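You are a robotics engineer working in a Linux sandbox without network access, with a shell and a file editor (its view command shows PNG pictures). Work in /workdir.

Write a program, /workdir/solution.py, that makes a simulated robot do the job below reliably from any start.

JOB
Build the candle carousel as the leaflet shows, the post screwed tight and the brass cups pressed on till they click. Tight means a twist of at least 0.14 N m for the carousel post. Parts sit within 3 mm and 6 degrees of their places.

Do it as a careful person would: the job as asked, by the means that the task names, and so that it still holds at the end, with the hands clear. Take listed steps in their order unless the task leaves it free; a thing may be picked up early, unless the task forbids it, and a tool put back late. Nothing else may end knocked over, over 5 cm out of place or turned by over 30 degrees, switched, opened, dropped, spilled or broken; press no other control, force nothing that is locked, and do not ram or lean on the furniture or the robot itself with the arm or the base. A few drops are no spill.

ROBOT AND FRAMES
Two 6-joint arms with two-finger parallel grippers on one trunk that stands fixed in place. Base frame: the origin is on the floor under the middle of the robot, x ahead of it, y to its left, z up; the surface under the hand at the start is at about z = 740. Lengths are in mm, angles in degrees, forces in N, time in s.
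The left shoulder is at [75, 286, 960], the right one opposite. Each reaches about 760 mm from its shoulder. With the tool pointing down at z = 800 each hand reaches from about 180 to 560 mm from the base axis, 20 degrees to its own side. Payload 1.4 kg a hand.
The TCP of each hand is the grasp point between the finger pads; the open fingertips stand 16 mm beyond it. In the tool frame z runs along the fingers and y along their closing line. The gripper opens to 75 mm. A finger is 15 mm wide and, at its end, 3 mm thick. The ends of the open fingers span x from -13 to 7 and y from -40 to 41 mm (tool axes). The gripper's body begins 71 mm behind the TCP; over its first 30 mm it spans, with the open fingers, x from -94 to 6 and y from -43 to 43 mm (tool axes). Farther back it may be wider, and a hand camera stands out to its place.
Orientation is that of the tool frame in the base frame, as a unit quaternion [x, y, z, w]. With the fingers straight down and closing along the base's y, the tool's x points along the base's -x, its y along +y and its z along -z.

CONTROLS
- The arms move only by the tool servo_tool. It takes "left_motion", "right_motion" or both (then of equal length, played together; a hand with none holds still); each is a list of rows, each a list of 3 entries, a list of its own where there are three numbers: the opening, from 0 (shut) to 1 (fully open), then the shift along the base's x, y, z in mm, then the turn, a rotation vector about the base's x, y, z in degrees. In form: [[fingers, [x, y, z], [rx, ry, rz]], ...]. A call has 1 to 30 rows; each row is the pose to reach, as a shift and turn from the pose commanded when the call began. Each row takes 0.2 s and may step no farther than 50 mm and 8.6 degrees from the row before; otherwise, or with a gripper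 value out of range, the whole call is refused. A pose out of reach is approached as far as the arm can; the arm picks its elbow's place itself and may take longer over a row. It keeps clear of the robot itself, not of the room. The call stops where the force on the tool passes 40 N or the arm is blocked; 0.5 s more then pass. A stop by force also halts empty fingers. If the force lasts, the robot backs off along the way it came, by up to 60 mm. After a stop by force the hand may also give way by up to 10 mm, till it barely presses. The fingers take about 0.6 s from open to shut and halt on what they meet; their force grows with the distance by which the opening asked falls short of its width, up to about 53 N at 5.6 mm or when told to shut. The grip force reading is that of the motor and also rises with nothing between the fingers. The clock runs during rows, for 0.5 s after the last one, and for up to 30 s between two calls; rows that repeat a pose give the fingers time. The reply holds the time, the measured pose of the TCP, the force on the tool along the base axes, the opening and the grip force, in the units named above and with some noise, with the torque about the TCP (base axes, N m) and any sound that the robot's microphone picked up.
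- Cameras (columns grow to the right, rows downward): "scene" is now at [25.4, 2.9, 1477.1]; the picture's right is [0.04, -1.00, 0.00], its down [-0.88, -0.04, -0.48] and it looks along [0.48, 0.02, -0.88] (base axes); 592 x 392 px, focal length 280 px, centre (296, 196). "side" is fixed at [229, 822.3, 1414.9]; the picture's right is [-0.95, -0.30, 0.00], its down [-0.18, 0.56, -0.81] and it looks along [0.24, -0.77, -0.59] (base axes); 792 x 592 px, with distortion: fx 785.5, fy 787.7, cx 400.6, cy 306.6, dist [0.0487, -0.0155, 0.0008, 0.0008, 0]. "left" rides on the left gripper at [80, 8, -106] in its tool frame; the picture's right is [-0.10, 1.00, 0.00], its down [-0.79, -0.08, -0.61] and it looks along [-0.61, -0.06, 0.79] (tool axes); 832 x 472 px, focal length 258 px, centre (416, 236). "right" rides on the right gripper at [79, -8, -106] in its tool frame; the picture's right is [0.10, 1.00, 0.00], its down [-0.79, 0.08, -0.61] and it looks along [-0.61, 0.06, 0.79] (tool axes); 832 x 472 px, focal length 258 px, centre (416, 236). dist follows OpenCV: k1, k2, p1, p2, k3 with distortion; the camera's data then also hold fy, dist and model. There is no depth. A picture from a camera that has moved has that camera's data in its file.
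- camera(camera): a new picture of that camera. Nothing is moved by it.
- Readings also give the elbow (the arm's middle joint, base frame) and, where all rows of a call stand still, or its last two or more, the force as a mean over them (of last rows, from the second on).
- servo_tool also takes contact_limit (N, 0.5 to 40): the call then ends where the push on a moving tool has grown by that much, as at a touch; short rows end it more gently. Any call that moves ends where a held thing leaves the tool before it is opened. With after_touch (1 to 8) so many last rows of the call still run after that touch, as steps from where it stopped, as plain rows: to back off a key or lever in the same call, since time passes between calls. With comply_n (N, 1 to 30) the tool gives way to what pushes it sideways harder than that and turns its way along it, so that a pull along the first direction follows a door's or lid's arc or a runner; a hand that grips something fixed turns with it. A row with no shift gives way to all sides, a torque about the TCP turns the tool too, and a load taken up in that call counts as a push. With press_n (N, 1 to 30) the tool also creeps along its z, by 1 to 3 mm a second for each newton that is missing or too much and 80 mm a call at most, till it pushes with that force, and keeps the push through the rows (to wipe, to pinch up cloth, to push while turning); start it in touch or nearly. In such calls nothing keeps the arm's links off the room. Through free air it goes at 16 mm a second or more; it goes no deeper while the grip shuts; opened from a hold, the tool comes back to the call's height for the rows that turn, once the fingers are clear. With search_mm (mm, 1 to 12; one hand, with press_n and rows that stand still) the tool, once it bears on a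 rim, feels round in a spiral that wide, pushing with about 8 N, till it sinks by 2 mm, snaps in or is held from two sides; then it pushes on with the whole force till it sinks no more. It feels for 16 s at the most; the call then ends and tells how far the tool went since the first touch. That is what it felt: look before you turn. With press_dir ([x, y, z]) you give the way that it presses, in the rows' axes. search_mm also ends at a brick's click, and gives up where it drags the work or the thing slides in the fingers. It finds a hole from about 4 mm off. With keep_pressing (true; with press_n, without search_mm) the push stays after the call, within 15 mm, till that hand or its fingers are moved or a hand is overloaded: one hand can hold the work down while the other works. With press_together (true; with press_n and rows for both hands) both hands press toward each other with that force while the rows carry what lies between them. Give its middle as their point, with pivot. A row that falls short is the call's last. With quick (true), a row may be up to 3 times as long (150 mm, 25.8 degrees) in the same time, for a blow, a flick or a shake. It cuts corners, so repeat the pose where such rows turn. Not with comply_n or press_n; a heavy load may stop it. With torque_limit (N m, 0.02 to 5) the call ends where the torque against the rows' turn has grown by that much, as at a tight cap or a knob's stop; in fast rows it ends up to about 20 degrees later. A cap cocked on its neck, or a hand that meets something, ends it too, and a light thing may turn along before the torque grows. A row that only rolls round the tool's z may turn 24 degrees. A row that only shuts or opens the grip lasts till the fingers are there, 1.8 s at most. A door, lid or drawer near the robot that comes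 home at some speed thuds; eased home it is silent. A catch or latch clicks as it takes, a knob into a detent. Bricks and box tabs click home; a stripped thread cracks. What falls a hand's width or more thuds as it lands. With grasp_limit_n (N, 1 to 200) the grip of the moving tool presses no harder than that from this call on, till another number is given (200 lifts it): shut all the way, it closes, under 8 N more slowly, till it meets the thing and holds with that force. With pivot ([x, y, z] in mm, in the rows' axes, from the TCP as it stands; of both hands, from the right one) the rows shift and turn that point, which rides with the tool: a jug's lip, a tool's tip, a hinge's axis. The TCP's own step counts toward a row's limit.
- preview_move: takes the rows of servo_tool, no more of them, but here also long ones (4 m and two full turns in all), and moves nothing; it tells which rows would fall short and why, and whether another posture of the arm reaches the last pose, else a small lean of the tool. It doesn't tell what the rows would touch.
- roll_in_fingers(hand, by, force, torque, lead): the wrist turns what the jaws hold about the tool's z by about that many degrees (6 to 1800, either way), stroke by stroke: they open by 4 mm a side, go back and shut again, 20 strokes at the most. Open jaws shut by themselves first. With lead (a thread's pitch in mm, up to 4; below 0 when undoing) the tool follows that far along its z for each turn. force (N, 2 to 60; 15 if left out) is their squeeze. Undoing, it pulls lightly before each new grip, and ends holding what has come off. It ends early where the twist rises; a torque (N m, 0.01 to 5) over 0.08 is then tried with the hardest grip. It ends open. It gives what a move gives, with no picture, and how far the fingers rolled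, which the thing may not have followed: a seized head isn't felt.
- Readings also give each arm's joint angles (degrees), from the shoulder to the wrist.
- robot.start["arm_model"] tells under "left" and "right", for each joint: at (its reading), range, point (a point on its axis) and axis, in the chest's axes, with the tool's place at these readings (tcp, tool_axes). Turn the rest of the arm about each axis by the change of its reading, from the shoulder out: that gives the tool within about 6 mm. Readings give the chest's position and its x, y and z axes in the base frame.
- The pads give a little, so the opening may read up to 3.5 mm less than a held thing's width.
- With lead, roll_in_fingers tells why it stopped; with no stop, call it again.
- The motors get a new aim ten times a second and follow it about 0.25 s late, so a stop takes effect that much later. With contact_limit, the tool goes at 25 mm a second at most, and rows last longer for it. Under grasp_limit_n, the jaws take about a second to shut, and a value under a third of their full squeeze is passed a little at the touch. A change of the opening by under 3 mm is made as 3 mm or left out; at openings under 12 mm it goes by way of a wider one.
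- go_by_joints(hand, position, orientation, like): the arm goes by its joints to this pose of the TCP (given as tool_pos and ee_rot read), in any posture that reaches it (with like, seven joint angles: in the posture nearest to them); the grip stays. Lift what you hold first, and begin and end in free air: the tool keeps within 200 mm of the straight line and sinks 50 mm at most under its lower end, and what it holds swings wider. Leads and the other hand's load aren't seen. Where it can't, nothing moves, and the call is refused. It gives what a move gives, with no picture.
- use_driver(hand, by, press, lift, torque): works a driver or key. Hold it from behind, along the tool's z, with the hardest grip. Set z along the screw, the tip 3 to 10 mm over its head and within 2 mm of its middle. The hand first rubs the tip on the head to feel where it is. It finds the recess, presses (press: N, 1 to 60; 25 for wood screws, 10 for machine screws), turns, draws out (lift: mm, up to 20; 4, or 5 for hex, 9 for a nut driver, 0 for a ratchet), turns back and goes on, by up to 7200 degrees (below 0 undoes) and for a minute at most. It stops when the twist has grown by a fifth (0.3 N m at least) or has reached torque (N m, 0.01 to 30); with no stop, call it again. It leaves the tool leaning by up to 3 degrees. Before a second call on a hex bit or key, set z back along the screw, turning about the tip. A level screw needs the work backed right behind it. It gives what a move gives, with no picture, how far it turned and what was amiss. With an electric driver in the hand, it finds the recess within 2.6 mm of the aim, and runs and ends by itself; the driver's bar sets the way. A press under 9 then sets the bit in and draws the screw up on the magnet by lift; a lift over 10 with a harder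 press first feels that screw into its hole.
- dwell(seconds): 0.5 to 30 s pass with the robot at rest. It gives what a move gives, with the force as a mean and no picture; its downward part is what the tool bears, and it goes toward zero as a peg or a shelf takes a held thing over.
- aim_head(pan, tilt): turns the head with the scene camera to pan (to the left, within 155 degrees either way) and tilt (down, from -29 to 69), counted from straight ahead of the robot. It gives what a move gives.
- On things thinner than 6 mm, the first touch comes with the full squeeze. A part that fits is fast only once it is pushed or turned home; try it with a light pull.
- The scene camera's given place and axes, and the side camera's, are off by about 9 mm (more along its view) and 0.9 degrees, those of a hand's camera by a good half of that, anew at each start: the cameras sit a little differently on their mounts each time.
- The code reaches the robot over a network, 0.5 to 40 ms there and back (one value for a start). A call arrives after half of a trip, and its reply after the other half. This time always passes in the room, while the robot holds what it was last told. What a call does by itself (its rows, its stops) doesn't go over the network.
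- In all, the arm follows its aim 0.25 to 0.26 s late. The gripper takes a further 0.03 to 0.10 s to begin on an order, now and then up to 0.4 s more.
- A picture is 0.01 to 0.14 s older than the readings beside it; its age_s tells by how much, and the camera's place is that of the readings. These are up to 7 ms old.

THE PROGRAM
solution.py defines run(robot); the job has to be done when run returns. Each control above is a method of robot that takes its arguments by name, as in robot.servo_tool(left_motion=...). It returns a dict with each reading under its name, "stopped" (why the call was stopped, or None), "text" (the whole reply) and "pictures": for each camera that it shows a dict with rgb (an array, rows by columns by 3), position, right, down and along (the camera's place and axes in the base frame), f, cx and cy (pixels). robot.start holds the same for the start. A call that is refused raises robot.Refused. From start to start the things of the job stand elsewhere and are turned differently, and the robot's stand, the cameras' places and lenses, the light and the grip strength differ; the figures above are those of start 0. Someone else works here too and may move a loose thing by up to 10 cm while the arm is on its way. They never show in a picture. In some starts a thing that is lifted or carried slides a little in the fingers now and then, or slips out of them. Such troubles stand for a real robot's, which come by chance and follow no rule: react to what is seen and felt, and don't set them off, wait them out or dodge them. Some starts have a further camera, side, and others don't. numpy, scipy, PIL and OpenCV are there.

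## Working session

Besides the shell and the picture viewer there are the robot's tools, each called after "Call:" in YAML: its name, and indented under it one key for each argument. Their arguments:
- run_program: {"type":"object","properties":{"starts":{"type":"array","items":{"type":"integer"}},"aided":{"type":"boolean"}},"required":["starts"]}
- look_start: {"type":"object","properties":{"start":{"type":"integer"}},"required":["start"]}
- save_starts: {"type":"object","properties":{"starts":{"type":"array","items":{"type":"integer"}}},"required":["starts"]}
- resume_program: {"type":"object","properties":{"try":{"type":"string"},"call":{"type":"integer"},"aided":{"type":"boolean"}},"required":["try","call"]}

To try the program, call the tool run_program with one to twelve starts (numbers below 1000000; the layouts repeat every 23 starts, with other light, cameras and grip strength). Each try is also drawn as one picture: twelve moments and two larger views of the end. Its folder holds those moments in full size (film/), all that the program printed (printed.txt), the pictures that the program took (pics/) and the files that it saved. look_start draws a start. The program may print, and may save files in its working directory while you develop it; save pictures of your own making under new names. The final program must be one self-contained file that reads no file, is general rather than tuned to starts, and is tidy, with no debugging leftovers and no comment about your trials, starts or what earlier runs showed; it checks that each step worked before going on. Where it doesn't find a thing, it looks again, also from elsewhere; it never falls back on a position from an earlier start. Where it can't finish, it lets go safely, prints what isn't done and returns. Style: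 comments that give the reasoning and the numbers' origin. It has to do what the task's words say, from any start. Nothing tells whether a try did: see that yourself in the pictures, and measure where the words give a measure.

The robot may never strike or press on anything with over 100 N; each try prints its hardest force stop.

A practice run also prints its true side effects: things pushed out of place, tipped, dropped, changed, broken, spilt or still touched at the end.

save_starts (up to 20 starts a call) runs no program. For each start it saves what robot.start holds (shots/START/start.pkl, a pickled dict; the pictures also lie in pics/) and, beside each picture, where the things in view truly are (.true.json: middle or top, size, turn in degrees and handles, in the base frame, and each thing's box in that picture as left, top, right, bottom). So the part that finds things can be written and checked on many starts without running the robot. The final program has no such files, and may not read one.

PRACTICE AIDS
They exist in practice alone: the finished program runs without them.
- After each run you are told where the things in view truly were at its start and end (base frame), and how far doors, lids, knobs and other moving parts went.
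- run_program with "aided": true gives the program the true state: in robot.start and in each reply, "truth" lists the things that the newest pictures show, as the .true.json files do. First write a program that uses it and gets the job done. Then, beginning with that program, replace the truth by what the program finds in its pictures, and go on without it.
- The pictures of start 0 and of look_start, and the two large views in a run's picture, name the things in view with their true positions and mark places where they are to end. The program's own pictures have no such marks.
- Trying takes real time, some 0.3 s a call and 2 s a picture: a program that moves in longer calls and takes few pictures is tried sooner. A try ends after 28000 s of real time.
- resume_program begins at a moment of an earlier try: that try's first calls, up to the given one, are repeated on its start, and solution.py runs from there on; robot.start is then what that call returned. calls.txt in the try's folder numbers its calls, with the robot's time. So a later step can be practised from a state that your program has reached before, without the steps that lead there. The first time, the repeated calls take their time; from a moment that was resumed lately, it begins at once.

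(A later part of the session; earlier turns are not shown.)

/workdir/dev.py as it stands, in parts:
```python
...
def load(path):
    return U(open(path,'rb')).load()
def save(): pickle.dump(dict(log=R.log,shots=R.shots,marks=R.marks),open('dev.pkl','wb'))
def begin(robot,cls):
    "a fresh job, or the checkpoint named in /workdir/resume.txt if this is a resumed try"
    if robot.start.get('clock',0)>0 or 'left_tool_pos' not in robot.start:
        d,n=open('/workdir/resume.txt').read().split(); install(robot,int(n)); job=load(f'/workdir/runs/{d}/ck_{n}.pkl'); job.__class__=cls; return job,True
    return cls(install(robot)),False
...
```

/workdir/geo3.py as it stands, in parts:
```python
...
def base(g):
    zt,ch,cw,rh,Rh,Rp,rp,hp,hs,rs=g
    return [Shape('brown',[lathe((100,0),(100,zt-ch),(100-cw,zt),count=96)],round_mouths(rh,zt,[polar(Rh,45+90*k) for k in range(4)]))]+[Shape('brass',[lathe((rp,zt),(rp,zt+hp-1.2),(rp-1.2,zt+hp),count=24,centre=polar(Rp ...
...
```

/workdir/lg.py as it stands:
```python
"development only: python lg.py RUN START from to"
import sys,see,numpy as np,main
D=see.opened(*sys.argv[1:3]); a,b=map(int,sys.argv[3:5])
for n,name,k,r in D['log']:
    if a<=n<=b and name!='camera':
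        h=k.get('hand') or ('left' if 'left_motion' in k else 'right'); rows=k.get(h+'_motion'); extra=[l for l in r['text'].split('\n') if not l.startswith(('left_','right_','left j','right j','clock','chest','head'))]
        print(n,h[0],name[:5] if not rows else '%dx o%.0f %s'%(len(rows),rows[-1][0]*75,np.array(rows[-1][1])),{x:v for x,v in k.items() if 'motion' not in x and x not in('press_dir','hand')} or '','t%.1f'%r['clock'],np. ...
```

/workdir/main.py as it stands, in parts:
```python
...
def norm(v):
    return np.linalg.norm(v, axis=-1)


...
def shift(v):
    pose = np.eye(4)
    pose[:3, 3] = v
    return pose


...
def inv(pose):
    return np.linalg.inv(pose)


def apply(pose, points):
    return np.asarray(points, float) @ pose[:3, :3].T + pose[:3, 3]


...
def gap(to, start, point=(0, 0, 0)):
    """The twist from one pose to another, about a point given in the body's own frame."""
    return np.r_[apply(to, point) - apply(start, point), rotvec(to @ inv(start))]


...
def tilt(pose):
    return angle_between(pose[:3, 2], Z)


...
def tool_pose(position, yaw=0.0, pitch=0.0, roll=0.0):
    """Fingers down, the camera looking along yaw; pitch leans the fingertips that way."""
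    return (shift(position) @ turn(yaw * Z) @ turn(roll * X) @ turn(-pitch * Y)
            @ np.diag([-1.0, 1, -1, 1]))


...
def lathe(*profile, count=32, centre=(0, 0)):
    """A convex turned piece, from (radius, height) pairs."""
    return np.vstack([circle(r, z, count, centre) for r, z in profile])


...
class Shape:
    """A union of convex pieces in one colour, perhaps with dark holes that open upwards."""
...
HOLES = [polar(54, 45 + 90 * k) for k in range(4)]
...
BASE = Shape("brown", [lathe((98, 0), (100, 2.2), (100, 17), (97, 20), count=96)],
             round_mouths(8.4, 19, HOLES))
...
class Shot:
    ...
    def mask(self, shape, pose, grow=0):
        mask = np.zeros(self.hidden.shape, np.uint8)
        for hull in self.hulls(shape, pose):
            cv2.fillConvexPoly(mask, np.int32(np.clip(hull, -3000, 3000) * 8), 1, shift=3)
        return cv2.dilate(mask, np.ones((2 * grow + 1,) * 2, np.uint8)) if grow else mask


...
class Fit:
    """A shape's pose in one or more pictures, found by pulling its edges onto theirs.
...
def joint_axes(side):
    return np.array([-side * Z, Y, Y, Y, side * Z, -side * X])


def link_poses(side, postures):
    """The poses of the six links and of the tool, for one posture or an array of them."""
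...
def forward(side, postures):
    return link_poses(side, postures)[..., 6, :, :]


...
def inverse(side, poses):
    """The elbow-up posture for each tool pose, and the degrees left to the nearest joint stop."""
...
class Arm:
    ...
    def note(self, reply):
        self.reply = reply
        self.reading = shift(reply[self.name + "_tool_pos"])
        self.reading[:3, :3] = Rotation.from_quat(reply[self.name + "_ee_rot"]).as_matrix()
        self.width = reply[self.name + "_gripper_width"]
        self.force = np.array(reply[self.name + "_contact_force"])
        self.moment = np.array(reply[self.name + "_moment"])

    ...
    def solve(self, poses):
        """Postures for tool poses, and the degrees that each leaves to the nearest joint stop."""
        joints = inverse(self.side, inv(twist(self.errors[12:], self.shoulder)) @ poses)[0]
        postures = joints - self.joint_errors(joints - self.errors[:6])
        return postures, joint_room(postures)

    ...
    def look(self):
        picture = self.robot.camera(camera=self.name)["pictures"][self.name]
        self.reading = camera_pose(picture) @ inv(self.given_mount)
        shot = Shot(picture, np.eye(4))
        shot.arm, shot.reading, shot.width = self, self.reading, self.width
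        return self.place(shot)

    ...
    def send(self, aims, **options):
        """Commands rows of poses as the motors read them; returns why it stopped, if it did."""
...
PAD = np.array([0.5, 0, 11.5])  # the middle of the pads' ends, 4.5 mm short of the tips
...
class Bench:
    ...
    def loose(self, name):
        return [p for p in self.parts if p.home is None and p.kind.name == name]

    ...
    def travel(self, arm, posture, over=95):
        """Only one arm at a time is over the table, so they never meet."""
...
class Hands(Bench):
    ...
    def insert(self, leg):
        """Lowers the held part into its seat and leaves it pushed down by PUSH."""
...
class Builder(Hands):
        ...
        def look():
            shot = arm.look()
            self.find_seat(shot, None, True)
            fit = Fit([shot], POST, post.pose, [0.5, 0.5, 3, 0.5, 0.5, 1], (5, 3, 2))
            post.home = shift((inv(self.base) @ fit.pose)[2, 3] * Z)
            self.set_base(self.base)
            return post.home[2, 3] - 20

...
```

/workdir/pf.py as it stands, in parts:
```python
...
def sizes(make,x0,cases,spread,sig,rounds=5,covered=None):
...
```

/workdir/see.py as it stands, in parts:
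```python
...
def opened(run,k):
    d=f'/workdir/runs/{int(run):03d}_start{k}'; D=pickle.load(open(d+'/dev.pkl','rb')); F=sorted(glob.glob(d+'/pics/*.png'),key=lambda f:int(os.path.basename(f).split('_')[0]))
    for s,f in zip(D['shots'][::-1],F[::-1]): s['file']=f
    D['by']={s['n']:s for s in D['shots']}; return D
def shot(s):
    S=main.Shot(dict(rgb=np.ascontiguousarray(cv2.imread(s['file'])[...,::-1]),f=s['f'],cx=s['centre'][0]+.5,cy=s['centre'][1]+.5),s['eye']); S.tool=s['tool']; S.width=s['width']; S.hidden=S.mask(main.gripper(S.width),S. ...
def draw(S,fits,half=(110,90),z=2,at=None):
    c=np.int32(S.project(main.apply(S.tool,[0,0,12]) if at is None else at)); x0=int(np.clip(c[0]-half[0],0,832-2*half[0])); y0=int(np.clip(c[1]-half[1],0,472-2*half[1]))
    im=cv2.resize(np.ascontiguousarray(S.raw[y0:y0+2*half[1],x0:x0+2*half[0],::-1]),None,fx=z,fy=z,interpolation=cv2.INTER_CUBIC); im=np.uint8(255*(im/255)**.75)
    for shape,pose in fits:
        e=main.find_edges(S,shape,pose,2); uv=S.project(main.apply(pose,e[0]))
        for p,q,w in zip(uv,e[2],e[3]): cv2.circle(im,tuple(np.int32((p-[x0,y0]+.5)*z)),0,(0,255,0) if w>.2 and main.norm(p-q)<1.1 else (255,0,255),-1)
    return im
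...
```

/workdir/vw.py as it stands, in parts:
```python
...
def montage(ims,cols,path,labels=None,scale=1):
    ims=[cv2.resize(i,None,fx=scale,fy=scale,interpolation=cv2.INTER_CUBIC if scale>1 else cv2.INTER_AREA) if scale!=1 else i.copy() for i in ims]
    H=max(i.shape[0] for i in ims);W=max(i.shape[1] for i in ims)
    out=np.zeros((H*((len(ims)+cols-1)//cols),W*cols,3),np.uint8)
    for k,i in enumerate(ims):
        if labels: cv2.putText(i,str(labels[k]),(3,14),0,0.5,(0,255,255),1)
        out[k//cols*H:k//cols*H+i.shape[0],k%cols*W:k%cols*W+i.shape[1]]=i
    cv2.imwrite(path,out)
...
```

```bash
cd /workdir && python lg.py 18 0 207 236 0 | cut -c1-150; python see.py 18 0 | awk '$1>=200 && $1<=240 || $1>360' | cut -c1-200; python see.py 18 0 366 3:315 h=130 z=1.5
```

```text
207 r 1x o42 [1.1 0.8 0. ]  t360.0 [ 341.  -279.1  766.7] F [0.5 0.5 0. ] Mz -0.02 w 42.1 
208 r 1x o42 [0.6 0.2 1.6]  t360.7 [ 340.4 -278.5  767.9] F [ 1.9 -0.3 -0.5] Mz 0.02 w 42.1 
209 r 1x o42 [ 1.1 -0.3  0. ]  t361.5 [ 342.1 -279.1  768.1] F [-1.1 -0.6 -0.1] Mz -0.01 w 42.1 
210 r 2x o0 [0. 0. 0.] {'grasp_limit_n': 25} t363.2 [ 342.8 -279.3  768.8] F [-0.2  0.5 -0.9] Mz -0.01 w 28.1 
211 r 4x o0 [-0.7 -1.6 28.3]  t364.5 [ 341.2 -279.1  795.4] F [-2.4 -1.   0.2] Mz 0.05 w 28.1 
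212 r 25x o0 [ 64.1 322.1  32.9]  t370.2 [408.   41.7 832.9] F [-0.6 -1.1  0.8] Mz 0.0 w 28.1 
214 r 4x o0 [ -0.3  -2.1 -26.8]  t371.6 [406.5  39.3 804.4] F [0.5 0.4 1.2] Mz -0.03 w 28.1 
215 r 1x o0 [0.5 0.8 0. ]  t372.4 [407.   39.7 804.7] F [-0.7 -1.4 -0.6] Mz -0.02 w 28.1 
217 r 2x o0 [-0.4 -0.4 -6.1]  t373.4 [406.1  40.3 798.4] F [-1.   0.3 -0.1] Mz 0.03 w 28.1 
218 r 1x o0 [0.8 0.  0. ]  t374.1 [406.1  40.4 798.6] F [ 0.4 -0.3  0. ] Mz 0.0 w 28.1 
219 r 1x o0 [ 0.8 -0.   0. ]  t374.9 [406.5  40.8 798.7] F [-2.3 -0.9  0.1] Mz 0.02 w 28.1 
220 r 1x o0 [ 0.5 -0.4  0. ]  t375.6 [407.5  40.9 798.5] F [-2.2 -1.1  0.5] Mz -0.01 w 28.1 
221 r 1x o0 [-0.3 -0.4  0. ]  t376.3 [407.4  41.  798.6] F [-1.3 -0.3 -0.3] Mz -0.01 w 28.1 
223 r 1x o0 [-0.8 -1.4 -0.1]  t377.1 [407.2  38.8 798. ] F [-1.1 -0.1  0.3] Mz -0.01 w 28.1 
224 r 1x o0 [0.3 1.3 0. ]  t378.0 [408.9  38.8 798.6] F [ 2.5  2.2 -0.2] Mz -0.02 w 28.1 
225 r 1x o0 [-1.1  1.3  0. ]  t378.7 [407.2  40.2 798.4] F [0.1 0.7 0.3] Mz 0.0 w 28.1 
226 r 1x o0 [0.3 0.2 0. ]  t379.4 [407.4  40.  798.3] F [-0.6 -0.2 -0.9] Mz 0.01 w 28.1 
227 r 1x o0 [0.1 0.4 0. ]  t380.2 [407.9  40.9 798.2] F [2.9 3.9 0.5] Mz -0.08 w 28.1 
229 r 1x o0 [-2.   0.5 -0. ]  t381.0 [405.6  40.8 797.3] F [-2.  -2.3  0.5] Mz -0.04 w 28.1 
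230 r 1x o0 [0.9 1.1 0. ]  t381.7 [405.9  41.7 796.8] F [-0.2  0.   0.2] Mz 0.02 w 28.1 
231 r 1x o0 [0.7 0.4 0. ]  t382.5 [406.4  42.2 796.9] F [-1.7 -2.2 -0.5] Mz 0.02 w 28.1 
232 r 1x o0 [ 0.3 -0.   0. ]  t383.2 [406.5  42.1 796.9] F [-0.1 -0.5  0.1] Mz 0.01 w 28.1 
233 r 2x o0 [ 0.2  0.2 -6.6]  t384.1 [407.6  44.  795.1] F [1.9 0.1 2. ] Mz 0.03 w 28.1 
234 r 28x o0 [0. 0. 0.]  t390.3 [410.1  43.5 795.2] F [-0.4  0.6  2. ] Mz -0.01 w 28.1 
235 r 28x o0 [0. 0. 0.]  t396.4 [409.4  44.5 795.3] F [1.6 1.  2. ] Mz -0.01 w 28.1 
236 r 3x o0 [-2.7 -2.2 -9.9]  t397.5 [408.4  45.  795.1] F [3.7 3.4 3.3] Mz 0.01 w 28.1 
202 r take TREE 1.00/60 [ 1.5 -0.5 -1.9  0.  -0.  -2.3]
205 r take TREE 0.98/89 [-0.1 -1.1 -0.3  0.   0.1  0.1]
213 r observe TREE 0.94/68 [ 0.1 -0.5 -0.2 -0.5 -0.1 -0. ] BASE 0.90/116 [ 0.1 -2.5 -2.   0.1  0.6  0.6]
216 r observe TREE 0.94/69 [ 0.2 -0.2 -0.1 -0.4 -0.3 -0. ] BASE 0.84/100 [ 0.1  0.   0.4 -0.  -0.1  0.1]
222 r observe TREE 0.97/71 [-0.1  0.1  0.3  0.7  0.4 -0. ] BASE 0.89/93 [ 0.5 -0.2 -0.1 -0.   0.  -0.1]
228 r observe TREE 0.96/73 [ 0.1 -0.1  0.2  0.3  0.1  0. ] BASE 0.88/92 [-0.6  1.6  0.1  0.2 -0.1  0.1]
237 r observe TREE 0.84/73 [-0.1  0.   0.1  0.2  0.1  0. ] BASE 0.89/91 [-1.1  0.3 -0.3 -0.   0.   0. ]
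364 r carry BASE 0.87/164 [ 0.3 -0.4  1.8  0.3 -0.3 -0.1] TREE 0.78/91 [-0.1  0.9 -2.4  0.4 -0.6  0. ]
366 r take CUP 0.28/54 [ 4.   2.   0.2 -0.   0.  -0. ]
```

View /workdir/v/a.png

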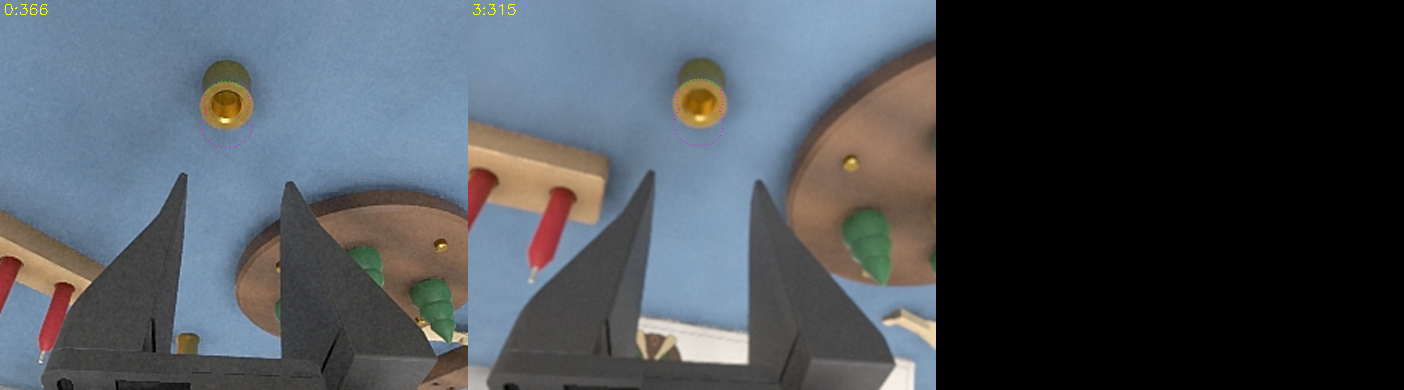

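```bash
cd /workdir && cp solution.py exp3.py && python - <<'EOF'
import dev,main
from main import *
for k in (0,3):
    j=dev.load(f'runs/018_start{k}/ck_50.pkl')
    print([(apply(p.pose,p.shape.middle).round().tolist(),round(tilt(p.pose))) for p in j.loose('cup')])
EOF
echo "018_start0 50" > resume.txt
cat > solution.py <<'EOF'
import sys; sys.path.insert(0,'/workdir')
from main import *
import dev,traceback,time,pickle
def run(robot):
  job,resumed=dev.begin(robot,dev.J); out=[]
  try:
    arm=job.arms[1]; job.travel(arm,arm.solve(tool_pose([job.base[0,3]+30,job.base[1,3]-20,815],20,10))[0]); q0=inverse(arm.side,arm.aim)[0]
    for j,st in enumerate((.1,.1,.15,.2,.25,.4)):
      for k in (0,3,5,4,3,2,1,0,-1,-3,-5,-4,-3,-2,-1,0,2):
        q=q0.copy(); q[j]+=k*st; arm.send([forward(arm.side,q)]); r0=arm.posture; s=arm.look()
        f=Fit([s],BASE,job.base,[5,5,5,1,1,2],(8,4,3,2)); out.append((j,q-q0,r0-q0,arm.posture-q0,s.tool,f.pose,f.share))
    pickle.dump((q0,out),open('hy.pkl','wb'))
  except Exception: print(traceback.format_exc()[-500:])
  finally: dev.save()
EOF
```

```text
[([260.0, -280.0, 752.0], 0), ([349.0, -175.0, 752.0], 0), ([627.0, -65.0, 752.0], 0), ([638.0, -153.0, 752.0], 180)]
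[([376.0, -209.0, 752.0], 0), ([358.0, -348.0, 752.0], 0), ([279.0, -226.0, 752.0], 0), ([585.0, -49.0, 752.0], 0)]
```

Call:
resume_program:
  try: "018_start0"
  call: 50

```text
start 0: the program ran to its end; ended at 171 s after 205 calls; force stops 0; side effects: none; picture: runs/019_start0/film.png
truly, at the start (base frame, mm): carousel base middle [450.0, -5.0, 757.0], turned -90.0 degrees; red taper candle middle [557.0, -210.0, 785.0], turned -109.0 degrees; wax fir tree middle [638.0, -260.0, 768.0], turned -90.0 degrees; red taper candle middle [543.0, -253.0, 785.0], turned -109.0 degrees; wax fir tree middle [297.0, -108.0, 768.0], turned -113.0 degrees; red taper candle middle [528.0, -295.0, 785.0], turned -109.0 degrees; wax fir tree middle [343.0, -280.0, 768.0], turned -18.0 degrees; red taper candle middle [513.0, -338.0, 785.0], turned -109.0 degrees; wax fir tree middle [286.0, -190.0, 768.0], turned 25.0 degrees; rotor hub middle [422.0, 332.0, 755.0], turned -119.0 degrees; rotor vane middle [468.0, 157.0, 746.0], turned -61.0 degrees; rotor vane middle [612.0, 233.0, 750.0], turned 79.0 degrees; rotor vane middle [264.0, 71.0, 750.0], turned 62.0 degrees; rotor vane middle [290.0, 250.0, 750.0], turned 170.0 degrees; rotor vane middle [623.0, 94.0, 750.0], turned -125.0 degrees; rotor vane middle [577.0, 379.0, 750.0], turned 65.0 degrees
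truly, at the end (base frame, mm): carousel base middle [450.0, -5.0, 757.0], turned -90.0 degrees; red taper candle middle [557.0, -210.0, 785.0], turned -109.0 degrees; wax fir tree middle [638.0, -260.0, 768.0], turned -90.0 degrees; red taper candle middle [543.0, -253.0, 785.0], turned -109.0 degrees; wax fir tree middle [297.0, -108.0, 768.0], turned -113.0 degrees; red taper candle middle [528.0, -295.0, 785.0], turned -109.0 degrees; wax fir tree middle [343.0, -280.0, 768.0], turned -18.0 degrees; red taper candle middle [513.0, -338.0, 785.0], turned -109.0 degrees; wax fir tree middle [286.0, -190.0, 768.0], turned 25.0 degrees; rotor hub middle [422.0, 332.0, 755.0], turned -119.0 degrees; rotor vane middle [468.0, 157.0, 746.0], turned -61.0 degrees; rotor vane middle [612.0, 233.0, 750.0], turned 79.0 degrees; rotor vane middle [264.0, 71.0, 750.0], turned 62.0 degrees; rotor vane middle [290.0, 250.0, 750.0], turned 170.0 degrees; rotor vane middle [623.0, 94.0, 750.0], turned -125.0 degrees; rotor vane middle [577.0, 379.0, 750.0], turned 65.0 degrees
```

```bash
cd /workdir && cat > hy.py <<'EOF'
import pickle,sys
from main import *
np.set_printoptions(precision=2,suppress=True,linewidth=220,formatter={'float':lambda x:'%5.2f'%x})
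q0,out=pickle.load(open(sys.argv[1],'rb')); side=-1; print(q0,np.mean([o[-1] for o in out]))
L=link_poses(side,q0); p=apply(L[6],PAD); ax=np.array([L[k,:3,:3]@a for k,a in enumerate(joint_axes(side))])
b0=out[0][5]
for j in range(6):
    O=[o for o in out if o[0]==j]; lever=np.radians(np.cross(ax[j],p-L[j,:3,3]))
    H=np.array([gap(b0@inv(o[5])@o[4],o[4],PAD) for o in O]); H-=H.mean(0)
    print('j',j+1,'mm/deg %.1f'%norm(lever),'others moved',np.ptp([o[3] for o in O],axis=0))
    print(' aim ',np.array([o[1][j] for o in O])); print(' read',np.array([o[3][j] for o in O]),'creep %.2f'%np.abs([o[3][j]-o[2][j] for o in O]).max())
    print(' hid ',H[:,:3]@lever/norm(lever)**2 if j<5 else H[:,3:]@ax[j],'rest mm',H[:,:3].std(0))
EOF
python hy.py runs/019_start0/hy.pkl
```

```text
[33.04 61.84 46.67 61.53 92.46 16.06] 0.9378071119050889
j 1 mm/deg 8.8 others moved [ 0.69  0.39  1.49  0.93  0.28  0.39]
 aim  [ 0.00  0.30  0.50  0.40  0.30  0.20  0.10  0.00 -0.10 -0.30 -0.50 -0.40 -0.30 -0.20 -0.10  0.00  0.20]
 read [-0.08  0.14  0.33  0.26  0.26  0.32  0.04  0.03  0.07 -0.18 -0.35 -0.33 -0.14 -0.23 -0.13 -0.06  0.03] creep 0.05
 hid  [-0.11 -0.07 -0.16 -0.08 -0.08 -0.12  0.16  0.15  0.12  0.19  0.16  0.13 -0.05  0.05 -0.06 -0.11 -0.13] rest mm [ 0.65  0.87  0.35]
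j 2 mm/deg 8.9 others moved [ 0.14  0.82  1.77  1.25  0.20  0.10]
 aim  [ 0.00  0.30  0.50  0.40  0.30  0.20  0.10  0.00 -0.10 -0.30 -0.50 -0.40 -0.30 -0.20 -0.10  0.00  0.20]
 read [ 0.08  0.22  0.73  0.76  0.71  0.67  0.70  0.03 -0.02  0.21  0.18  0.18  0.02  0.00 -0.05 -0.03 -0.02] creep 0.22
 hid  [-0.10 -0.03  0.12 -0.07 -0.02 -0.02  0.00  0.23 -0.01  0.00  0.01  0.00 -0.01 -0.02 -0.03 -0.02 -0.02] rest mm [ 0.38  0.24  0.60]
j 3 mm/deg 6.5 others moved [ 0.16  0.72  2.72  1.42  0.37  0.07]
 aim  [ 0.00  0.45  0.75  0.60  0.45  0.30  0.15  0.00 -0.15 -0.45 -0.75 -0.60 -0.45 -0.30 -0.15  0.00  0.30]
 read [-0.17  1.34  0.98  0.86 -0.14 -0.09 -0.07 -0.80 -1.38 -0.69 -1.17 -0.81  0.11 -0.13  0.10  0.08 -0.25] creep 0.46
 hid  [-0.02  0.16  0.02  0.00 -0.01  0.06 -0.05 -0.25  0.09 -0.04  0.00  0.02  0.04  0.01  0.01  0.01 -0.06] rest mm [ 0.36  0.41  0.71]
j 4 mm/deg 4.5 others moved [ 0.19  0.83  1.94  2.53  0.23  0.08]
 aim  [ 0.00  0.60  1.00  0.80  0.60  0.40  0.20  0.00 -0.20 -0.60 -1.00 -0.80 -0.60 -0.40 -0.20  0.00  0.40]
 read [ 0.10  0.68  0.66  1.03  0.75  0.96  0.74  0.93 -0.11 -0.33 -1.50 -1.19 -0.35 -0.33 -0.01 -0.01  0.62] creep 0.36
 hid  [ 0.04  0.04 -0.01  0.13  0.02  0.03  0.23  0.02 -0.26 -0.00 -0.14 -0.00 -0.02 -0.01 -0.03 -0.03 -0.01] rest mm [ 0.47  0.47  0.35]
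j 5 mm/deg 3.1 others moved [ 0.18  0.41  1.66  1.25  2.18  0.13]
 aim  [ 0.00  0.75  1.25  1.00  0.75  0.50  0.25  0.00 -0.25 -0.75 -1.25 -1.00 -0.75 -0.50 -0.25  0.00  0.50]
 read [ 0.19  0.43  0.93  0.93  0.89  0.56  0.56  0.31  0.08 -0.35 -1.22 -1.25 -0.89 -0.39 -0.42 -0.14  0.30] creep 0.12
 hid  [ 0.09 -0.16 -0.16 -0.02  0.33  0.05  0.16  0.11  0.11  0.14 -0.14 -0.20  0.04 -0.01  0.04 -0.09 -0.26] rest mm [ 0.28  0.47  0.22]
j 6 mm/deg 0.8 others moved [ 0.20  0.39  1.15  0.82  0.39  3.66]
 aim  [ 0.00  1.20  2.00  1.60  1.20  0.80  0.40  0.00 -0.40 -1.20 -2.00 -1.60 -1.20 -0.80 -0.40  0.00  0.80]
 read [ 0.04  0.87  1.72  1.74  1.37  1.06  0.74  0.36  0.04 -1.03 -1.91 -1.87 -1.52 -0.81 -0.56 -0.23  0.64] creep 0.16
 hid  [-0.02  0.10 -0.04  0.06 -0.01  0.04  0.08  0.01  0.04  0.00 -0.07 -0.01  0.08 -0.06 -0.08 -0.08 -0.06] rest mm [ 0.33  0.41  0.22]
```

```bash
cd /workdir && cat > hy2.py <<'EOF'
import pickle,sys
from main import *
np.set_printoptions(precision=2,suppress=True,linewidth=220,formatter={'float':lambda x:'%5.2f'%x})
q0,out=pickle.load(open(sys.argv[1],'rb')); side=-1; b0=out[0][5]
for o in out[:26]:
    A,R0,R=[forward(side,q0+o[k]) for k in (1,2,3)]
    print(o[0]+1,'%5.2f'%o[1][o[0]],'err',o[3]-o[1],'mm',gap(R,A)[:3],'creep',gap(R,R0)[:3],'hid',gap(b0@inv(o[5])@o[4],o[4],PAD)[:3])
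EOF
python hy2.py runs/019_start0/hy.pkl; python lg.py 19 0 52 62 | cut -c1-220; python - <<'EOF'
import sys; sys.path.insert(0,'/workdir')
import see
D=see.opened(19,0)
for l in D['log'][4:20:2]: print(l[1],l[3].get('right_joint angles'),l[3].get('clock'))
EOF
```

```text
1  0.00 err [-0.08 -0.38  0.15  0.06  0.05 -0.10] mm [ 0.52 -0.80  2.55] creep [ 0.10 -0.06  0.04] hid [ 0.00  0.00  0.00]
1  0.30 err [-0.16 -0.40  0.26 -0.15  0.07  0.11] mm [ 1.22 -1.05  2.25] creep [ 0.43 -0.31  0.13] hid [-0.28  0.23 -0.16]
1  0.50 err [-0.17 -0.42  1.09 -0.39 -0.02 -0.11] mm [-1.17 -2.56 -1.24] creep [ 0.06  0.23  0.65] hid [ 0.73 -0.03 -1.26]
1  0.40 err [-0.14 -0.40  0.46 -0.15 -0.01 -0.16] mm [ 0.26 -1.37  1.38] creep [ 0.18  0.09  0.07] hid [-0.26  0.19  0.12]
1  0.30 err [-0.04 -0.41  0.46 -0.14 -0.01 -0.16] mm [-0.22 -0.65  1.50] creep [ 0.19  0.09  0.09] hid [-0.22  0.21 -0.03]
1  0.20 err [ 0.12 -0.38  0.40 -0.13  0.02 -0.09] mm [-0.88  0.55  1.41] creep [ 0.22  0.06  0.10] hid [-0.08 -0.21  0.09]
1  0.10 err [-0.06 -0.24  0.07 -0.07 -0.01 -0.19] mm [ 0.82 -0.29  1.74] creep [ 0.11  0.09  0.23] hid [-1.44  1.92  0.44]
1  0.00 err [ 0.03 -0.29  0.11 -0.09  0.00 -0.17] mm [ 0.40  0.44  2.00] creep [ 0.17 -0.21  0.09] hid [-1.33  1.91  0.12]
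1 -0.10 err [ 0.17 -0.27  0.04 -0.06  0.01 -0.16] mm [-0.19  1.53  2.12] creep [ 0.18  0.04  0.21] hid [-1.26  1.55 -0.02]
1 -0.30 err [ 0.12 -0.31  0.81 -0.65  0.01 -0.08] mm [-0.74  0.66 -0.91] creep [ 0.19 -0.10  0.18] hid [-1.55  2.11 -0.05]
1 -0.50 err [ 0.15 -0.28  0.38 -0.36  0.01  0.02] mm [-0.31  1.32  0.67] creep [ 0.09  0.19  0.06] hid [-1.31  2.03  0.31]
1 -0.40 err [ 0.07 -0.29  0.38 -0.37  0.01  0.04] mm [ 0.10  0.83  0.81] creep [ 0.12  0.23  0.00] hid [-1.23  1.76  0.16]
1 -0.30 err [ 0.16 -0.20  0.08 -0.13  0.02  0.14] mm [-0.20  1.61  1.37] creep [ 0.53 -0.05  0.26] hid [-0.37  0.41  0.01]
1 -0.20 err [-0.03 -0.27  0.17 -0.20  0.02  0.12] mm [ 0.79  0.20  1.56] creep [ 0.24  0.07 -0.05] hid [-0.83  1.11 -0.01]
1 -0.10 err [-0.03 -0.23  0.15 -0.32 -0.01  0.17] mm [ 1.14  0.59  1.31] creep [ 0.10  0.50 -0.10] hid [-0.36  0.24 -0.32]
1  0.00 err [-0.06 -0.17  0.06 -0.26 -0.00  0.20] mm [ 1.25  0.39  1.14] creep [ 0.23  0.13  0.23] hid [-0.14 -0.05 -0.18]
1  0.20 err [-0.17 -0.03 -0.40  0.28 -0.21  0.01] mm [ 1.09 -0.33  2.01] creep [ 0.19  0.08  0.30] hid [ 0.12 -0.14  0.15]
2  0.00 err [-0.02  0.08 -0.40  0.02  0.06  0.01] mm [ 1.50  0.54  1.05] creep [ 0.18  0.19  0.14] hid [-0.09  0.16  0.62]
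2  0.30 err [-0.01 -0.08 -0.20 -0.02  0.01  0.03] mm [ 1.10  0.55  1.58] creep [ 0.26  0.09  0.54] hid [-0.26  0.24 -0.03]
2  0.50 err [ 0.03  0.23 -0.72  0.52  0.21 -0.01] mm [ 0.65 -0.04  1.14] creep [ 0.59  0.13  0.11] hid [-1.25 -0.19 -1.09]
2  0.40 err [ 0.08  0.36 -0.99  0.78  0.17  0.05] mm [ 0.18  0.38  1.26] creep [ 0.32 -0.02  0.17] hid [ 0.09 -0.29  0.36]
2  0.30 err [ 0.02  0.41 -1.00  0.79  0.15  0.03] mm [ 0.35 -0.04  0.90] creep [ 0.31 -0.01  0.26] hid [-0.33  0.12 -0.11]
2  0.20 err [ 0.02  0.47 -1.06  0.83  0.13  0.02] mm [ 0.29 -0.08  0.64] creep [ 0.45 -0.11 -0.06] hid [-0.30  0.14 -0.11]
2  0.10 err [ 0.04  0.60 -1.22  0.98  0.14  0.03] mm [-0.06 -0.03  0.25] creep [ 0.52 -0.12 -0.00] hid [-0.25 -0.11 -0.31]
2  0.00 err [ 0.00  0.03 -0.08  0.16  0.16  0.09] mm [-0.12 -0.53  0.11] creep [ 0.06  0.11  0.50] hid [-1.00 -0.00 -2.27]
2 -0.10 err [ 0.03  0.08 -0.11  0.20  0.12  0.07] mm [-0.43 -0.28 -0.17] creep [ 0.05 -0.00  0.56] hid [-0.10  0.14 -0.29]
52 r 1x o75 [ 0. -0. -0.]  t89.1 [480.3 -21.7 821.8] F [-0.8 -1.  -0.1] Mz -0.02 w 75.1 
54 r 1x o75 [-1.5  2.2  0. ]  t90.0 [479.2 -19.5 821.4] F [1.1 1.  0.3] Mz 0.08 w 75.1 
56 r 1x o75 [-1.   1.5  0. ]  t90.7 [476.2 -20.1 817.4] F [-5.7 -3.8 -0.8] Mz 0.0 w 75.1 
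58 r 1x o75 [ 0.5 -0.7  0. ]  t91.6 [478.  -19.5 820.6] F [-0.9 -1.6 -0.6] Mz -0.02 w 75.1 
60 r 1x o75 [ 0.5 -0.7  0. ]  t92.4 [478.  -19.5 820.7] F [-0.3 -1.3  0.5] Mz -0.02 w 75.1 
62 r 1x o75 [ 0.5 -0.7  0. ]  t93.2 [477.8 -19.  820.6] F [-2.2 -1.5 -1.3] Mz 0.02 w 75.1 
camera None None
camera None None
camera None None
camera None None
camera None None
camera None None
camera None None
camera None None
```

```bash
cd /workdir && cat > solution.py <<'EOF'
import sys; sys.path.insert(0,'/workdir')
from main import *
import dev,traceback,time,pickle
np.set_printoptions(linewidth=250,formatter={'float':lambda x:'%4.1f'%x})
def run(robot):
  job,resumed=dev.begin(robot,dev.J); out=[]
  try:
    arm=job.arms[1]; job.travel(arm,arm.solve(tool_pose([job.base[0,3]+30,job.base[1,3]-20,815],20,10))[0]); aim=arm.aim
    def series(label,f,n):
        T=[]
        for i in range(n): f(); T.append(gap(arm.reading,arm.aim)[:3])
        print(label); print(np.array(T).T)
    dwell=lambda: arm.note(arm.robot.dwell(seconds=.5))
    def cam(): time.sleep(.07); arm.look()
    series('dwell',dwell,16)
    series('zero rows',lambda: arm.send([arm.aim]),16)
    arm.send([shift([0,1,0])@arm.aim]); series('cam after 1mm',cam,16)
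    series('dwell',dwell,10)
    arm.send([shift([0,0,-6])@arm.aim]); series('cam after -6mm',cam,16)
    series('dwell',dwell,16)
  except Exception: print(traceback.format_exc()[-500:])
  finally: dev.save()
EOF
```

```text
(no output)
```

Call:
resume_program:
  try: "018_start0"
  call: 50

```text
start 0: the program ran to its end; ended at 148 s after 93 calls; force stops 0; side effects: none; picture: runs/020_start0/film.png
truly, at the start (base frame, mm): carousel base middle [450.0, -5.0, 757.0], turned -90.0 degrees; red taper candle middle [557.0, -210.0, 785.0], turned -109.0 degrees; wax fir tree middle [638.0, -260.0, 768.0], turned -90.0 degrees; red taper candle middle [543.0, -253.0, 785.0], turned -109.0 degrees; wax fir tree middle [297.0, -108.0, 768.0], turned -113.0 degrees; red taper candle middle [528.0, -295.0, 785.0], turned -109.0 degrees; wax fir tree middle [343.0, -280.0, 768.0], turned -18.0 degrees; red taper candle middle [513.0, -338.0, 785.0], turned -109.0 degrees; wax fir tree middle [286.0, -190.0, 768.0], turned 25.0 degrees; rotor hub middle [422.0, 332.0, 755.0], turned -119.0 degrees; rotor vane middle [468.0, 157.0, 746.0], turned -61.0 degrees; rotor vane middle [612.0, 233.0, 750.0], turned 79.0 degrees; rotor vane middle [264.0, 71.0, 750.0], turned 62.0 degrees; rotor vane middle [290.0, 250.0, 750.0], turned 170.0 degrees; rotor vane middle [623.0, 94.0, 750.0], turned -125.0 degrees; rotor vane middle [577.0, 379.0, 750.0], turned 65.0 degrees
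truly, at the end (base frame, mm): carousel base middle [450.0, -5.0, 757.0], turned -90.0 degrees; red taper candle middle [557.0, -210.0, 785.0], turned -109.0 degrees; wax fir tree middle [638.0, -260.0, 768.0], turned -90.0 degrees; red taper candle middle [543.0, -253.0, 785.0], turned -109.0 degrees; wax fir tree middle [297.0, -108.0, 768.0], turned -113.0 degrees; red taper candle middle [528.0, -295.0, 785.0], turned -109.0 degrees; red taper candle middle [513.0, -338.0, 785.0], turned -109.0 degrees; wax fir tree middle [286.0, -190.0, 768.0], turned 25.0 degrees; rotor hub middle [422.0, 332.0, 755.0], turned -119.0 degrees; rotor vane middle [468.0, 157.0, 746.0], turned -61.0 degrees; rotor vane middle [612.0, 233.0, 750.0], turned 79.0 degrees; rotor vane middle [264.0, 71.0, 750.0], turned 62.0 degrees; rotor vane middle [290.0, 250.0, 750.0], turned 170.0 degrees; rotor vane middle [623.0, 94.0, 750.0], turned -125.0 degrees; rotor vane middle [577.0, 379.0, 750.0], turned 65.0 degrees; carousel post middle [497.0, -143.0, 810.0], turned -81.0 degrees
dwell
[[ 0.3  0.3  0.2  0.2  0.2  0.2  0.2  0.1  0.1  0.1  0.1  0.1  0.0  0.0  0.0  0.0]
 [-0.2 -0.2 -0.2 -0.2 -0.2 -0.2 -0.2 -0.2 -0.2 -0.2 -0.2 -0.2 -0.2 -0.2 -0.2 -0.2]
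 [ 2.2  2.2  2.2  2.1  2.1  2.1  2.0  2.0  2.0  2.0  1.9  1.9  1.9  1.9  1.8  1.8]]
zero rows
[[ 0.0  0.0  0.0  0.0  0.0  0.0  0.0  0.0  0.0  0.0  0.0  0.0  0.0 -0.1 -0.1 -0.1]
 [-0.2 -0.2 -0.2 -0.4 -0.4 -0.4 -0.4 -0.4 -0.4 -0.4 -0.4 -0.4 -0.4 -0.4 -0.4 -0.4]
 [ 1.8  1.8  1.8  1.7  1.7  1.7  1.7  1.7  1.7  1.7  1.6  1.6  1.6  1.6  1.6  1.6]]
cam after 1mm
[[ 0.5  0.5  0.5  0.5  0.5  0.5  0.5  0.5  0.5  0.5  0.5  0.5  0.5  0.5  0.5  0.5]
 [-0.8 -0.8 -0.8 -0.8 -0.8 -0.8 -0.8 -0.8 -0.8 -0.8 -0.8 -0.8 -0.8 -0.8 -0.8 -0.8]
 [ 1.7  1.7  1.7  1.7  1.7  1.7  1.7  1.7  1.7  1.7  1.7  1.7  1.7  1.7  1.7  1.7]]
dwell
[[ 0.1  0.1  0.1  0.1  0.1  0.2  0.2  0.2  0.2  0.2]
 [-0.6 -0.5 -0.5 -0.5 -0.5 -0.5 -0.4 -0.4 -0.4 -0.4]
 [ 1.4  1.4  1.4  1.4  1.4  1.4  1.4  1.4  1.4  1.4]]
cam after -6mm
[[ 0.1  0.1  0.1  0.1  0.1  0.1  0.1  0.1  0.1  0.1  0.1  0.1  0.1  0.1  0.1  0.1]
 [-0.4 -0.5 -0.5 -0.5 -0.5 -0.5 -0.5 -0.5 -0.5 -0.5 -0.5 -0.5 -0.5 -0.5 -0.5 -0.5]
 [ 2.0  2.0  2.0  2.0  2.0  2.0  2.0  2.0  2.0  2.0  2.0  2.0  2.0  1.9  1.9  1.8]]
dwell
[[-0.2 -0.2 -0.2 -0.3 -0.3 -0.3 -0.3 -0.4 -0.4 -0.4 -0.4 -0.4 -0.4 -0.5 -0.5 -0.5]
 [-0.3 -0.3 -0.3 -0.3 -0.3 -0.3 -0.3 -0.3 -0.3 -0.3 -0.3 -0.3 -0.3 -0.3 -0.3 -0.3]
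 [ 1.7  1.7  1.7  1.6  1.6  1.6  1.5  1.5  1.5  1.5  1.4  1.4  1.4  1.4  1.3  1.3]]
```

```bash
cd /workdir && cat > solution.py <<'EOF'
import sys; sys.path.insert(0,'/workdir')
from main import *
import dev,traceback,time,pickle
np.set_printoptions(linewidth=250,formatter={'float':lambda x:'%4.1f'%x})
def run(robot):
  job,resumed=dev.begin(robot,dev.J); out=[]
  try:
    arm=job.arms[1]; job.travel(arm,arm.solve(tool_pose([job.base[0,3]+30,job.base[1,3]-20,825],20,10))[0]); aim=arm.aim
    rng=np.random.default_rng(0); steps=rng.normal(0,.8,(20,3))*[1,1,0]
    def series(label,rows,hold,dz=0,**k):
        T=[]; arm.send([shift(4*Z)@aim]*2); arm.send([aim]*2)
        for s in steps:
            s=s+dz*Z; arm.send([shift(s*(i+1)/rows)@arm.aim for i in range(rows)]+[shift(s)@arm.aim]*hold,**k); T.append(gap(arm.reading,arm.aim)[:3])
        print(label,'sd of change',np.diff(T,axis=0).std(0)); print(np.array(T).T)
    print(steps.T[:2])
    series('1 row',1,0); series('1 row + 3 hold',1,3); series('4 rows',4,0); series('4 rows sinking',4,0,-1); series('1 row sinking',1,0,-1)
  except Exception: print(traceback.format_exc()[-500:])
  finally: dev.save()
EOF
```

```text
(no output)
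```

Call:
resume_program:
  try: "018_start0"
  call: 50

```text
start 0: the program ran to its end; ended at 206 s after 111 calls; force stops 0; side effects: none; picture: runs/021_start0/film.png
truly, at the start (base frame, mm): carousel base middle [450.0, -5.0, 757.0], turned -90.0 degrees; red taper candle middle [557.0, -210.0, 785.0], turned -109.0 degrees; wax fir tree middle [638.0, -260.0, 768.0], turned -90.0 degrees; red taper candle middle [543.0, -253.0, 785.0], turned -109.0 degrees; wax fir tree middle [297.0, -108.0, 768.0], turned -113.0 degrees; red taper candle middle [528.0, -295.0, 785.0], turned -109.0 degrees; wax fir tree middle [343.0, -280.0, 768.0], turned -18.0 degrees; red taper candle middle [513.0, -338.0, 785.0], turned -109.0 degrees; wax fir tree middle [286.0, -190.0, 768.0], turned 25.0 degrees; rotor hub middle [422.0, 332.0, 755.0], turned -119.0 degrees; rotor vane middle [468.0, 157.0, 746.0], turned -61.0 degrees; rotor vane middle [612.0, 233.0, 750.0], turned 79.0 degrees; rotor vane middle [264.0, 71.0, 750.0], turned 62.0 degrees; rotor vane middle [290.0, 250.0, 750.0], turned 170.0 degrees; rotor vane middle [623.0, 94.0, 750.0], turned -125.0 degrees; rotor vane middle [577.0, 379.0, 750.0], turned 65.0 degrees
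truly, at the end (base frame, mm): carousel base middle [450.0, -5.0, 757.0], turned -90.0 degrees; red taper candle middle [557.0, -210.0, 785.0], turned -109.0 degrees; wax fir tree middle [638.0, -260.0, 768.0], turned -90.0 degrees; red taper candle middle [543.0, -253.0, 785.0], turned -109.0 degrees; wax fir tree middle [297.0, -108.0, 768.0], turned -113.0 degrees; red taper candle middle [528.0, -295.0, 785.0], turned -109.0 degrees; red taper candle middle [513.0, -338.0, 785.0], turned -109.0 degrees; wax fir tree middle [286.0, -190.0, 768.0], turned 25.0 degrees; rotor hub middle [422.0, 332.0, 755.0], turned -119.0 degrees; rotor vane middle [468.0, 157.0, 746.0], turned -61.0 degrees; rotor vane middle [612.0, 233.0, 750.0], turned 79.0 degrees; rotor vane middle [264.0, 71.0, 750.0], turned 62.0 degrees; rotor vane middle [290.0, 250.0, 750.0], turned 170.0 degrees; rotor vane middle [623.0, 94.0, 750.0], turned -125.0 degrees; rotor vane middle [577.0, 379.0, 750.0], turned 65.0 degrees; carousel post middle [497.0, -143.0, 810.0], turned -81.0 degrees
[[ 0.1  0.1  1.0 -1.0 -1.9 -0.6  0.3  1.1  0.7 -0.7 -0.8  0.4 -0.5  1.2  1.1 -0.3  1.4 -1.0 -1.0  0.6]
 [-0.1 -0.4  0.8 -0.5 -0.2 -0.4  0.8 -0.5  0.1 -0.4 -0.2  0.2 -0.1 -1.0  0.6  1.2  1.1 -0.0  0.3 -0.9]]
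1 row sd of change [ 0.6  0.6  1.5]
[[-0.6 -0.7 -0.7 -0.8  0.0 -1.1 -1.4 -1.6 -0.3 -0.2 -0.5 -0.9 -0.5 -0.3  0.4 -0.1 -0.5 -0.1 -0.7 -1.0]
 [-1.4 -1.0 -1.0 -0.5 -0.1 -1.1 -1.9 -1.0  0.1  0.4  0.1 -0.1  0.0  0.3  0.0 -0.1  0.3  0.8 -0.6 -0.1]
 [-0.9 -0.9  1.3 -1.0 -2.3 -3.6 -3.6 -2.4  0.7 -0.5 -1.9 -2.0 -2.0 -0.7  1.5  2.0  1.2  0.6 -1.7 -1.9]]
1 row + 3 hold sd of change [ 0.7  0.5  1.6]
[[-1.6 -1.5 -1.0 -1.2 -1.1 -1.1 -1.0 -1.8 -2.5 -1.8 -1.1 -1.4 -1.3 -2.1 -1.2 -0.4 -0.5 -2.5 -1.3 -1.5]
 [-0.0  0.1  0.6  0.0 -0.3 -0.5 -0.3  0.1  0.2  0.5  0.5  0.0  0.0  0.3  1.0  1.4  1.2 -0.2 -0.5  0.1]
 [-2.4 -2.4  0.8 -1.6 -3.1 -3.5 -2.3 -1.4 -1.4 -1.3 -2.2 -1.9 -2.3 -1.5  1.0  2.1  1.8 -2.3 -2.0 -2.2]]
4 rows sd of change [ 0.7  0.6  1.1]
[[-2.0 -1.3 -2.2 -0.9 -1.4 -0.8 -1.2 -1.1 -1.6 -1.1 -0.3 -0.8 -1.4 -1.8 -1.3 -1.2 -1.1 -0.2 -1.3 -2.2]
 [ 0.2  0.8  0.6  0.4 -0.2  0.1 -0.5  0.4  0.3  0.9  1.0  0.8  0.1  0.9  1.0  0.7  0.7  0.4 -0.3  0.9]
 [-1.8 -1.0 -0.4 -1.8 -3.1 -3.3 -3.3 -1.7 -1.7 -1.8 -1.6 -1.9 -3.3 -1.7 -0.1  0.5  1.3  0.8 -2.2 -2.6]]
4 rows sinking sd of change [ 0.9  0.4  1.7]
[[-1.4 -1.2 -1.5 -0.5 -1.9 -1.6 -2.2 -1.8 -2.3 -1.0 -1.0  0.3 -1.1 -1.9 -1.5 -0.6 -0.9  0.3 -1.1 -1.3]
 [ 0.6  0.8  0.3  0.3 -0.3 -0.1 -0.2  0.6  0.4  0.7  0.5  0.5  0.3  0.8  1.0  0.8  0.7  1.1 -0.0  0.3]
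 [-1.8 -0.8  0.4 -0.4 -3.4 -2.9 -2.8 -0.5  0.4  1.4 -0.6  1.7 -0.9  0.1  1.3  2.4  1.4  2.4 -1.0 -0.2]]
1 row sinking sd of change [ 0.8  0.8  1.9]
[[-1.5 -0.9 -1.4 -0.8 -2.5 -1.4 -1.5 -0.5 -1.3 -0.2 -0.6 -1.0 -0.9 -0.8 -0.8 -1.2 -0.8 -0.3 -2.2 -1.2]
 [ 0.9  0.8  1.1  1.1  0.2  0.5 -0.1 -0.2  0.8  1.7  1.1  0.9  1.0  0.8  1.3  0.6  1.9  2.0 -0.4  0.8]
 [-0.5  0.3  1.2  0.3 -3.1 -2.9 -2.0  0.1  1.4  1.4 -1.0 -0.0 -0.4 -0.1  2.1  2.4  1.6  2.1 -3.4 -1.5]]
```

```bash
cd /workdir && cat > f5.py <<'EOF'
from pf import *
import see,vw
cases=[];cov=[]
for k in (0,3):
    D=see.opened(18,k)
    for s in D['shots']:
        F={f['shape']:f for f in s['fits']}
        if s['tag']=='carry' and 'TREE' in F:
            S=see.shot(s); b=F['BASE']['pose']; h=min(HOLES,key=lambda h:norm(apply(b,[*h,15])-F['TREE']['pose'][:3,3])); cases.append(([S],b@shift([*h,15]))); cov.append([S.mask(Shape('x',[lathe((11,0),(11,5.5))]),cases[-1][1])*(1-S.mask(Shape('x',[lathe((15,9),(15,12))]),cases[-1][1]))])
n=len(cases)
make=lambda x: Shape('green',[lathe((x[0]-1,0),(x[0],1),(x[0],x[1])),lathe((x[2],x[1]),(x[2],x[3]),(x[4],x[5])),lathe((x[6],x[5]),(x[6],x[7]),(x[8],x[9])),lathe((x[10],x[9]),(x[10],x[11]),(.8,x[12]))])
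x0=[8,10.5,14.5,18.3,10.7,27.7,12,31.2,6.6,40.1,8.5,42.5,56]
x,P=sizes(make,x0,cases,[.3,.3,.2,.2,.2,.1],[.1]+[2]*12,8,cov)
ims=[see.draw(c[0][0],[(make(x),p)],(50,60),2.5,apply(p,[0,0,25])) for c,p in zip(cases,P)]
vw.montage(ims[:8],4,'v/a.png'); print(np.array([gap(p,c[1])[:3] for c,p in zip(cases,P)]).T)
EOF
python f5.py | tail -5; grep -A8 "tree" shots/0/pics/*scene.true.json | head -20 | tr -d ' \n' | cut -c1-400
```

```text
[ 8.   8.5 14.3 15.7  9.6 25.8 11.8 30.5  5.8 38.4  8.1 39.5 54.2] [0.1 0.2 0.1 0.4 0.5 0.5 0.1 0.3 0.7 0.6 0.2 0.4 0.2] 0.89
[ 8.   8.5 14.3 15.7  9.3 25.7 11.7 30.6  5.9 38.1  8.1 39.6 54.2] [0.1 0.2 0.1 0.3 0.5 0.6 0.1 0.3 0.7 0.7 0.2 0.4 0.2] 0.88
[[-0.   0.3 -0.1 -0.7  0.   0.1 -0.2 -0.2]
 [-0.1  0.2 -0.2  0.4  0.1  0.1 -0.3  0.2]
 [-0.   0.  -0.  -0.   0.   0.  -0.  -0.1]]
{"time_s":0.0,"things":[{"name":"carouselbase","centre":[450.0,-5.0,757.0],"size":[200.0,200.0,34.0],"yaw":-90.0,"tilt":0,"foot_top_z":[740.0,774.0],"box":[266,156,333,217]},{"name":"redtapercandle","centre":[557.0,-210.0,785.0],"size":[14.0,14.0,78.0],"yaw":-109.0,"tilt":0,"foot_top_z":[746.0,824.0]},{"name":"waxfirtree","centre":[638.0,-260.0,768.0],"size":[29.0,29.0,56.0],"yaw":-90.0,"tilt":0,"
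```

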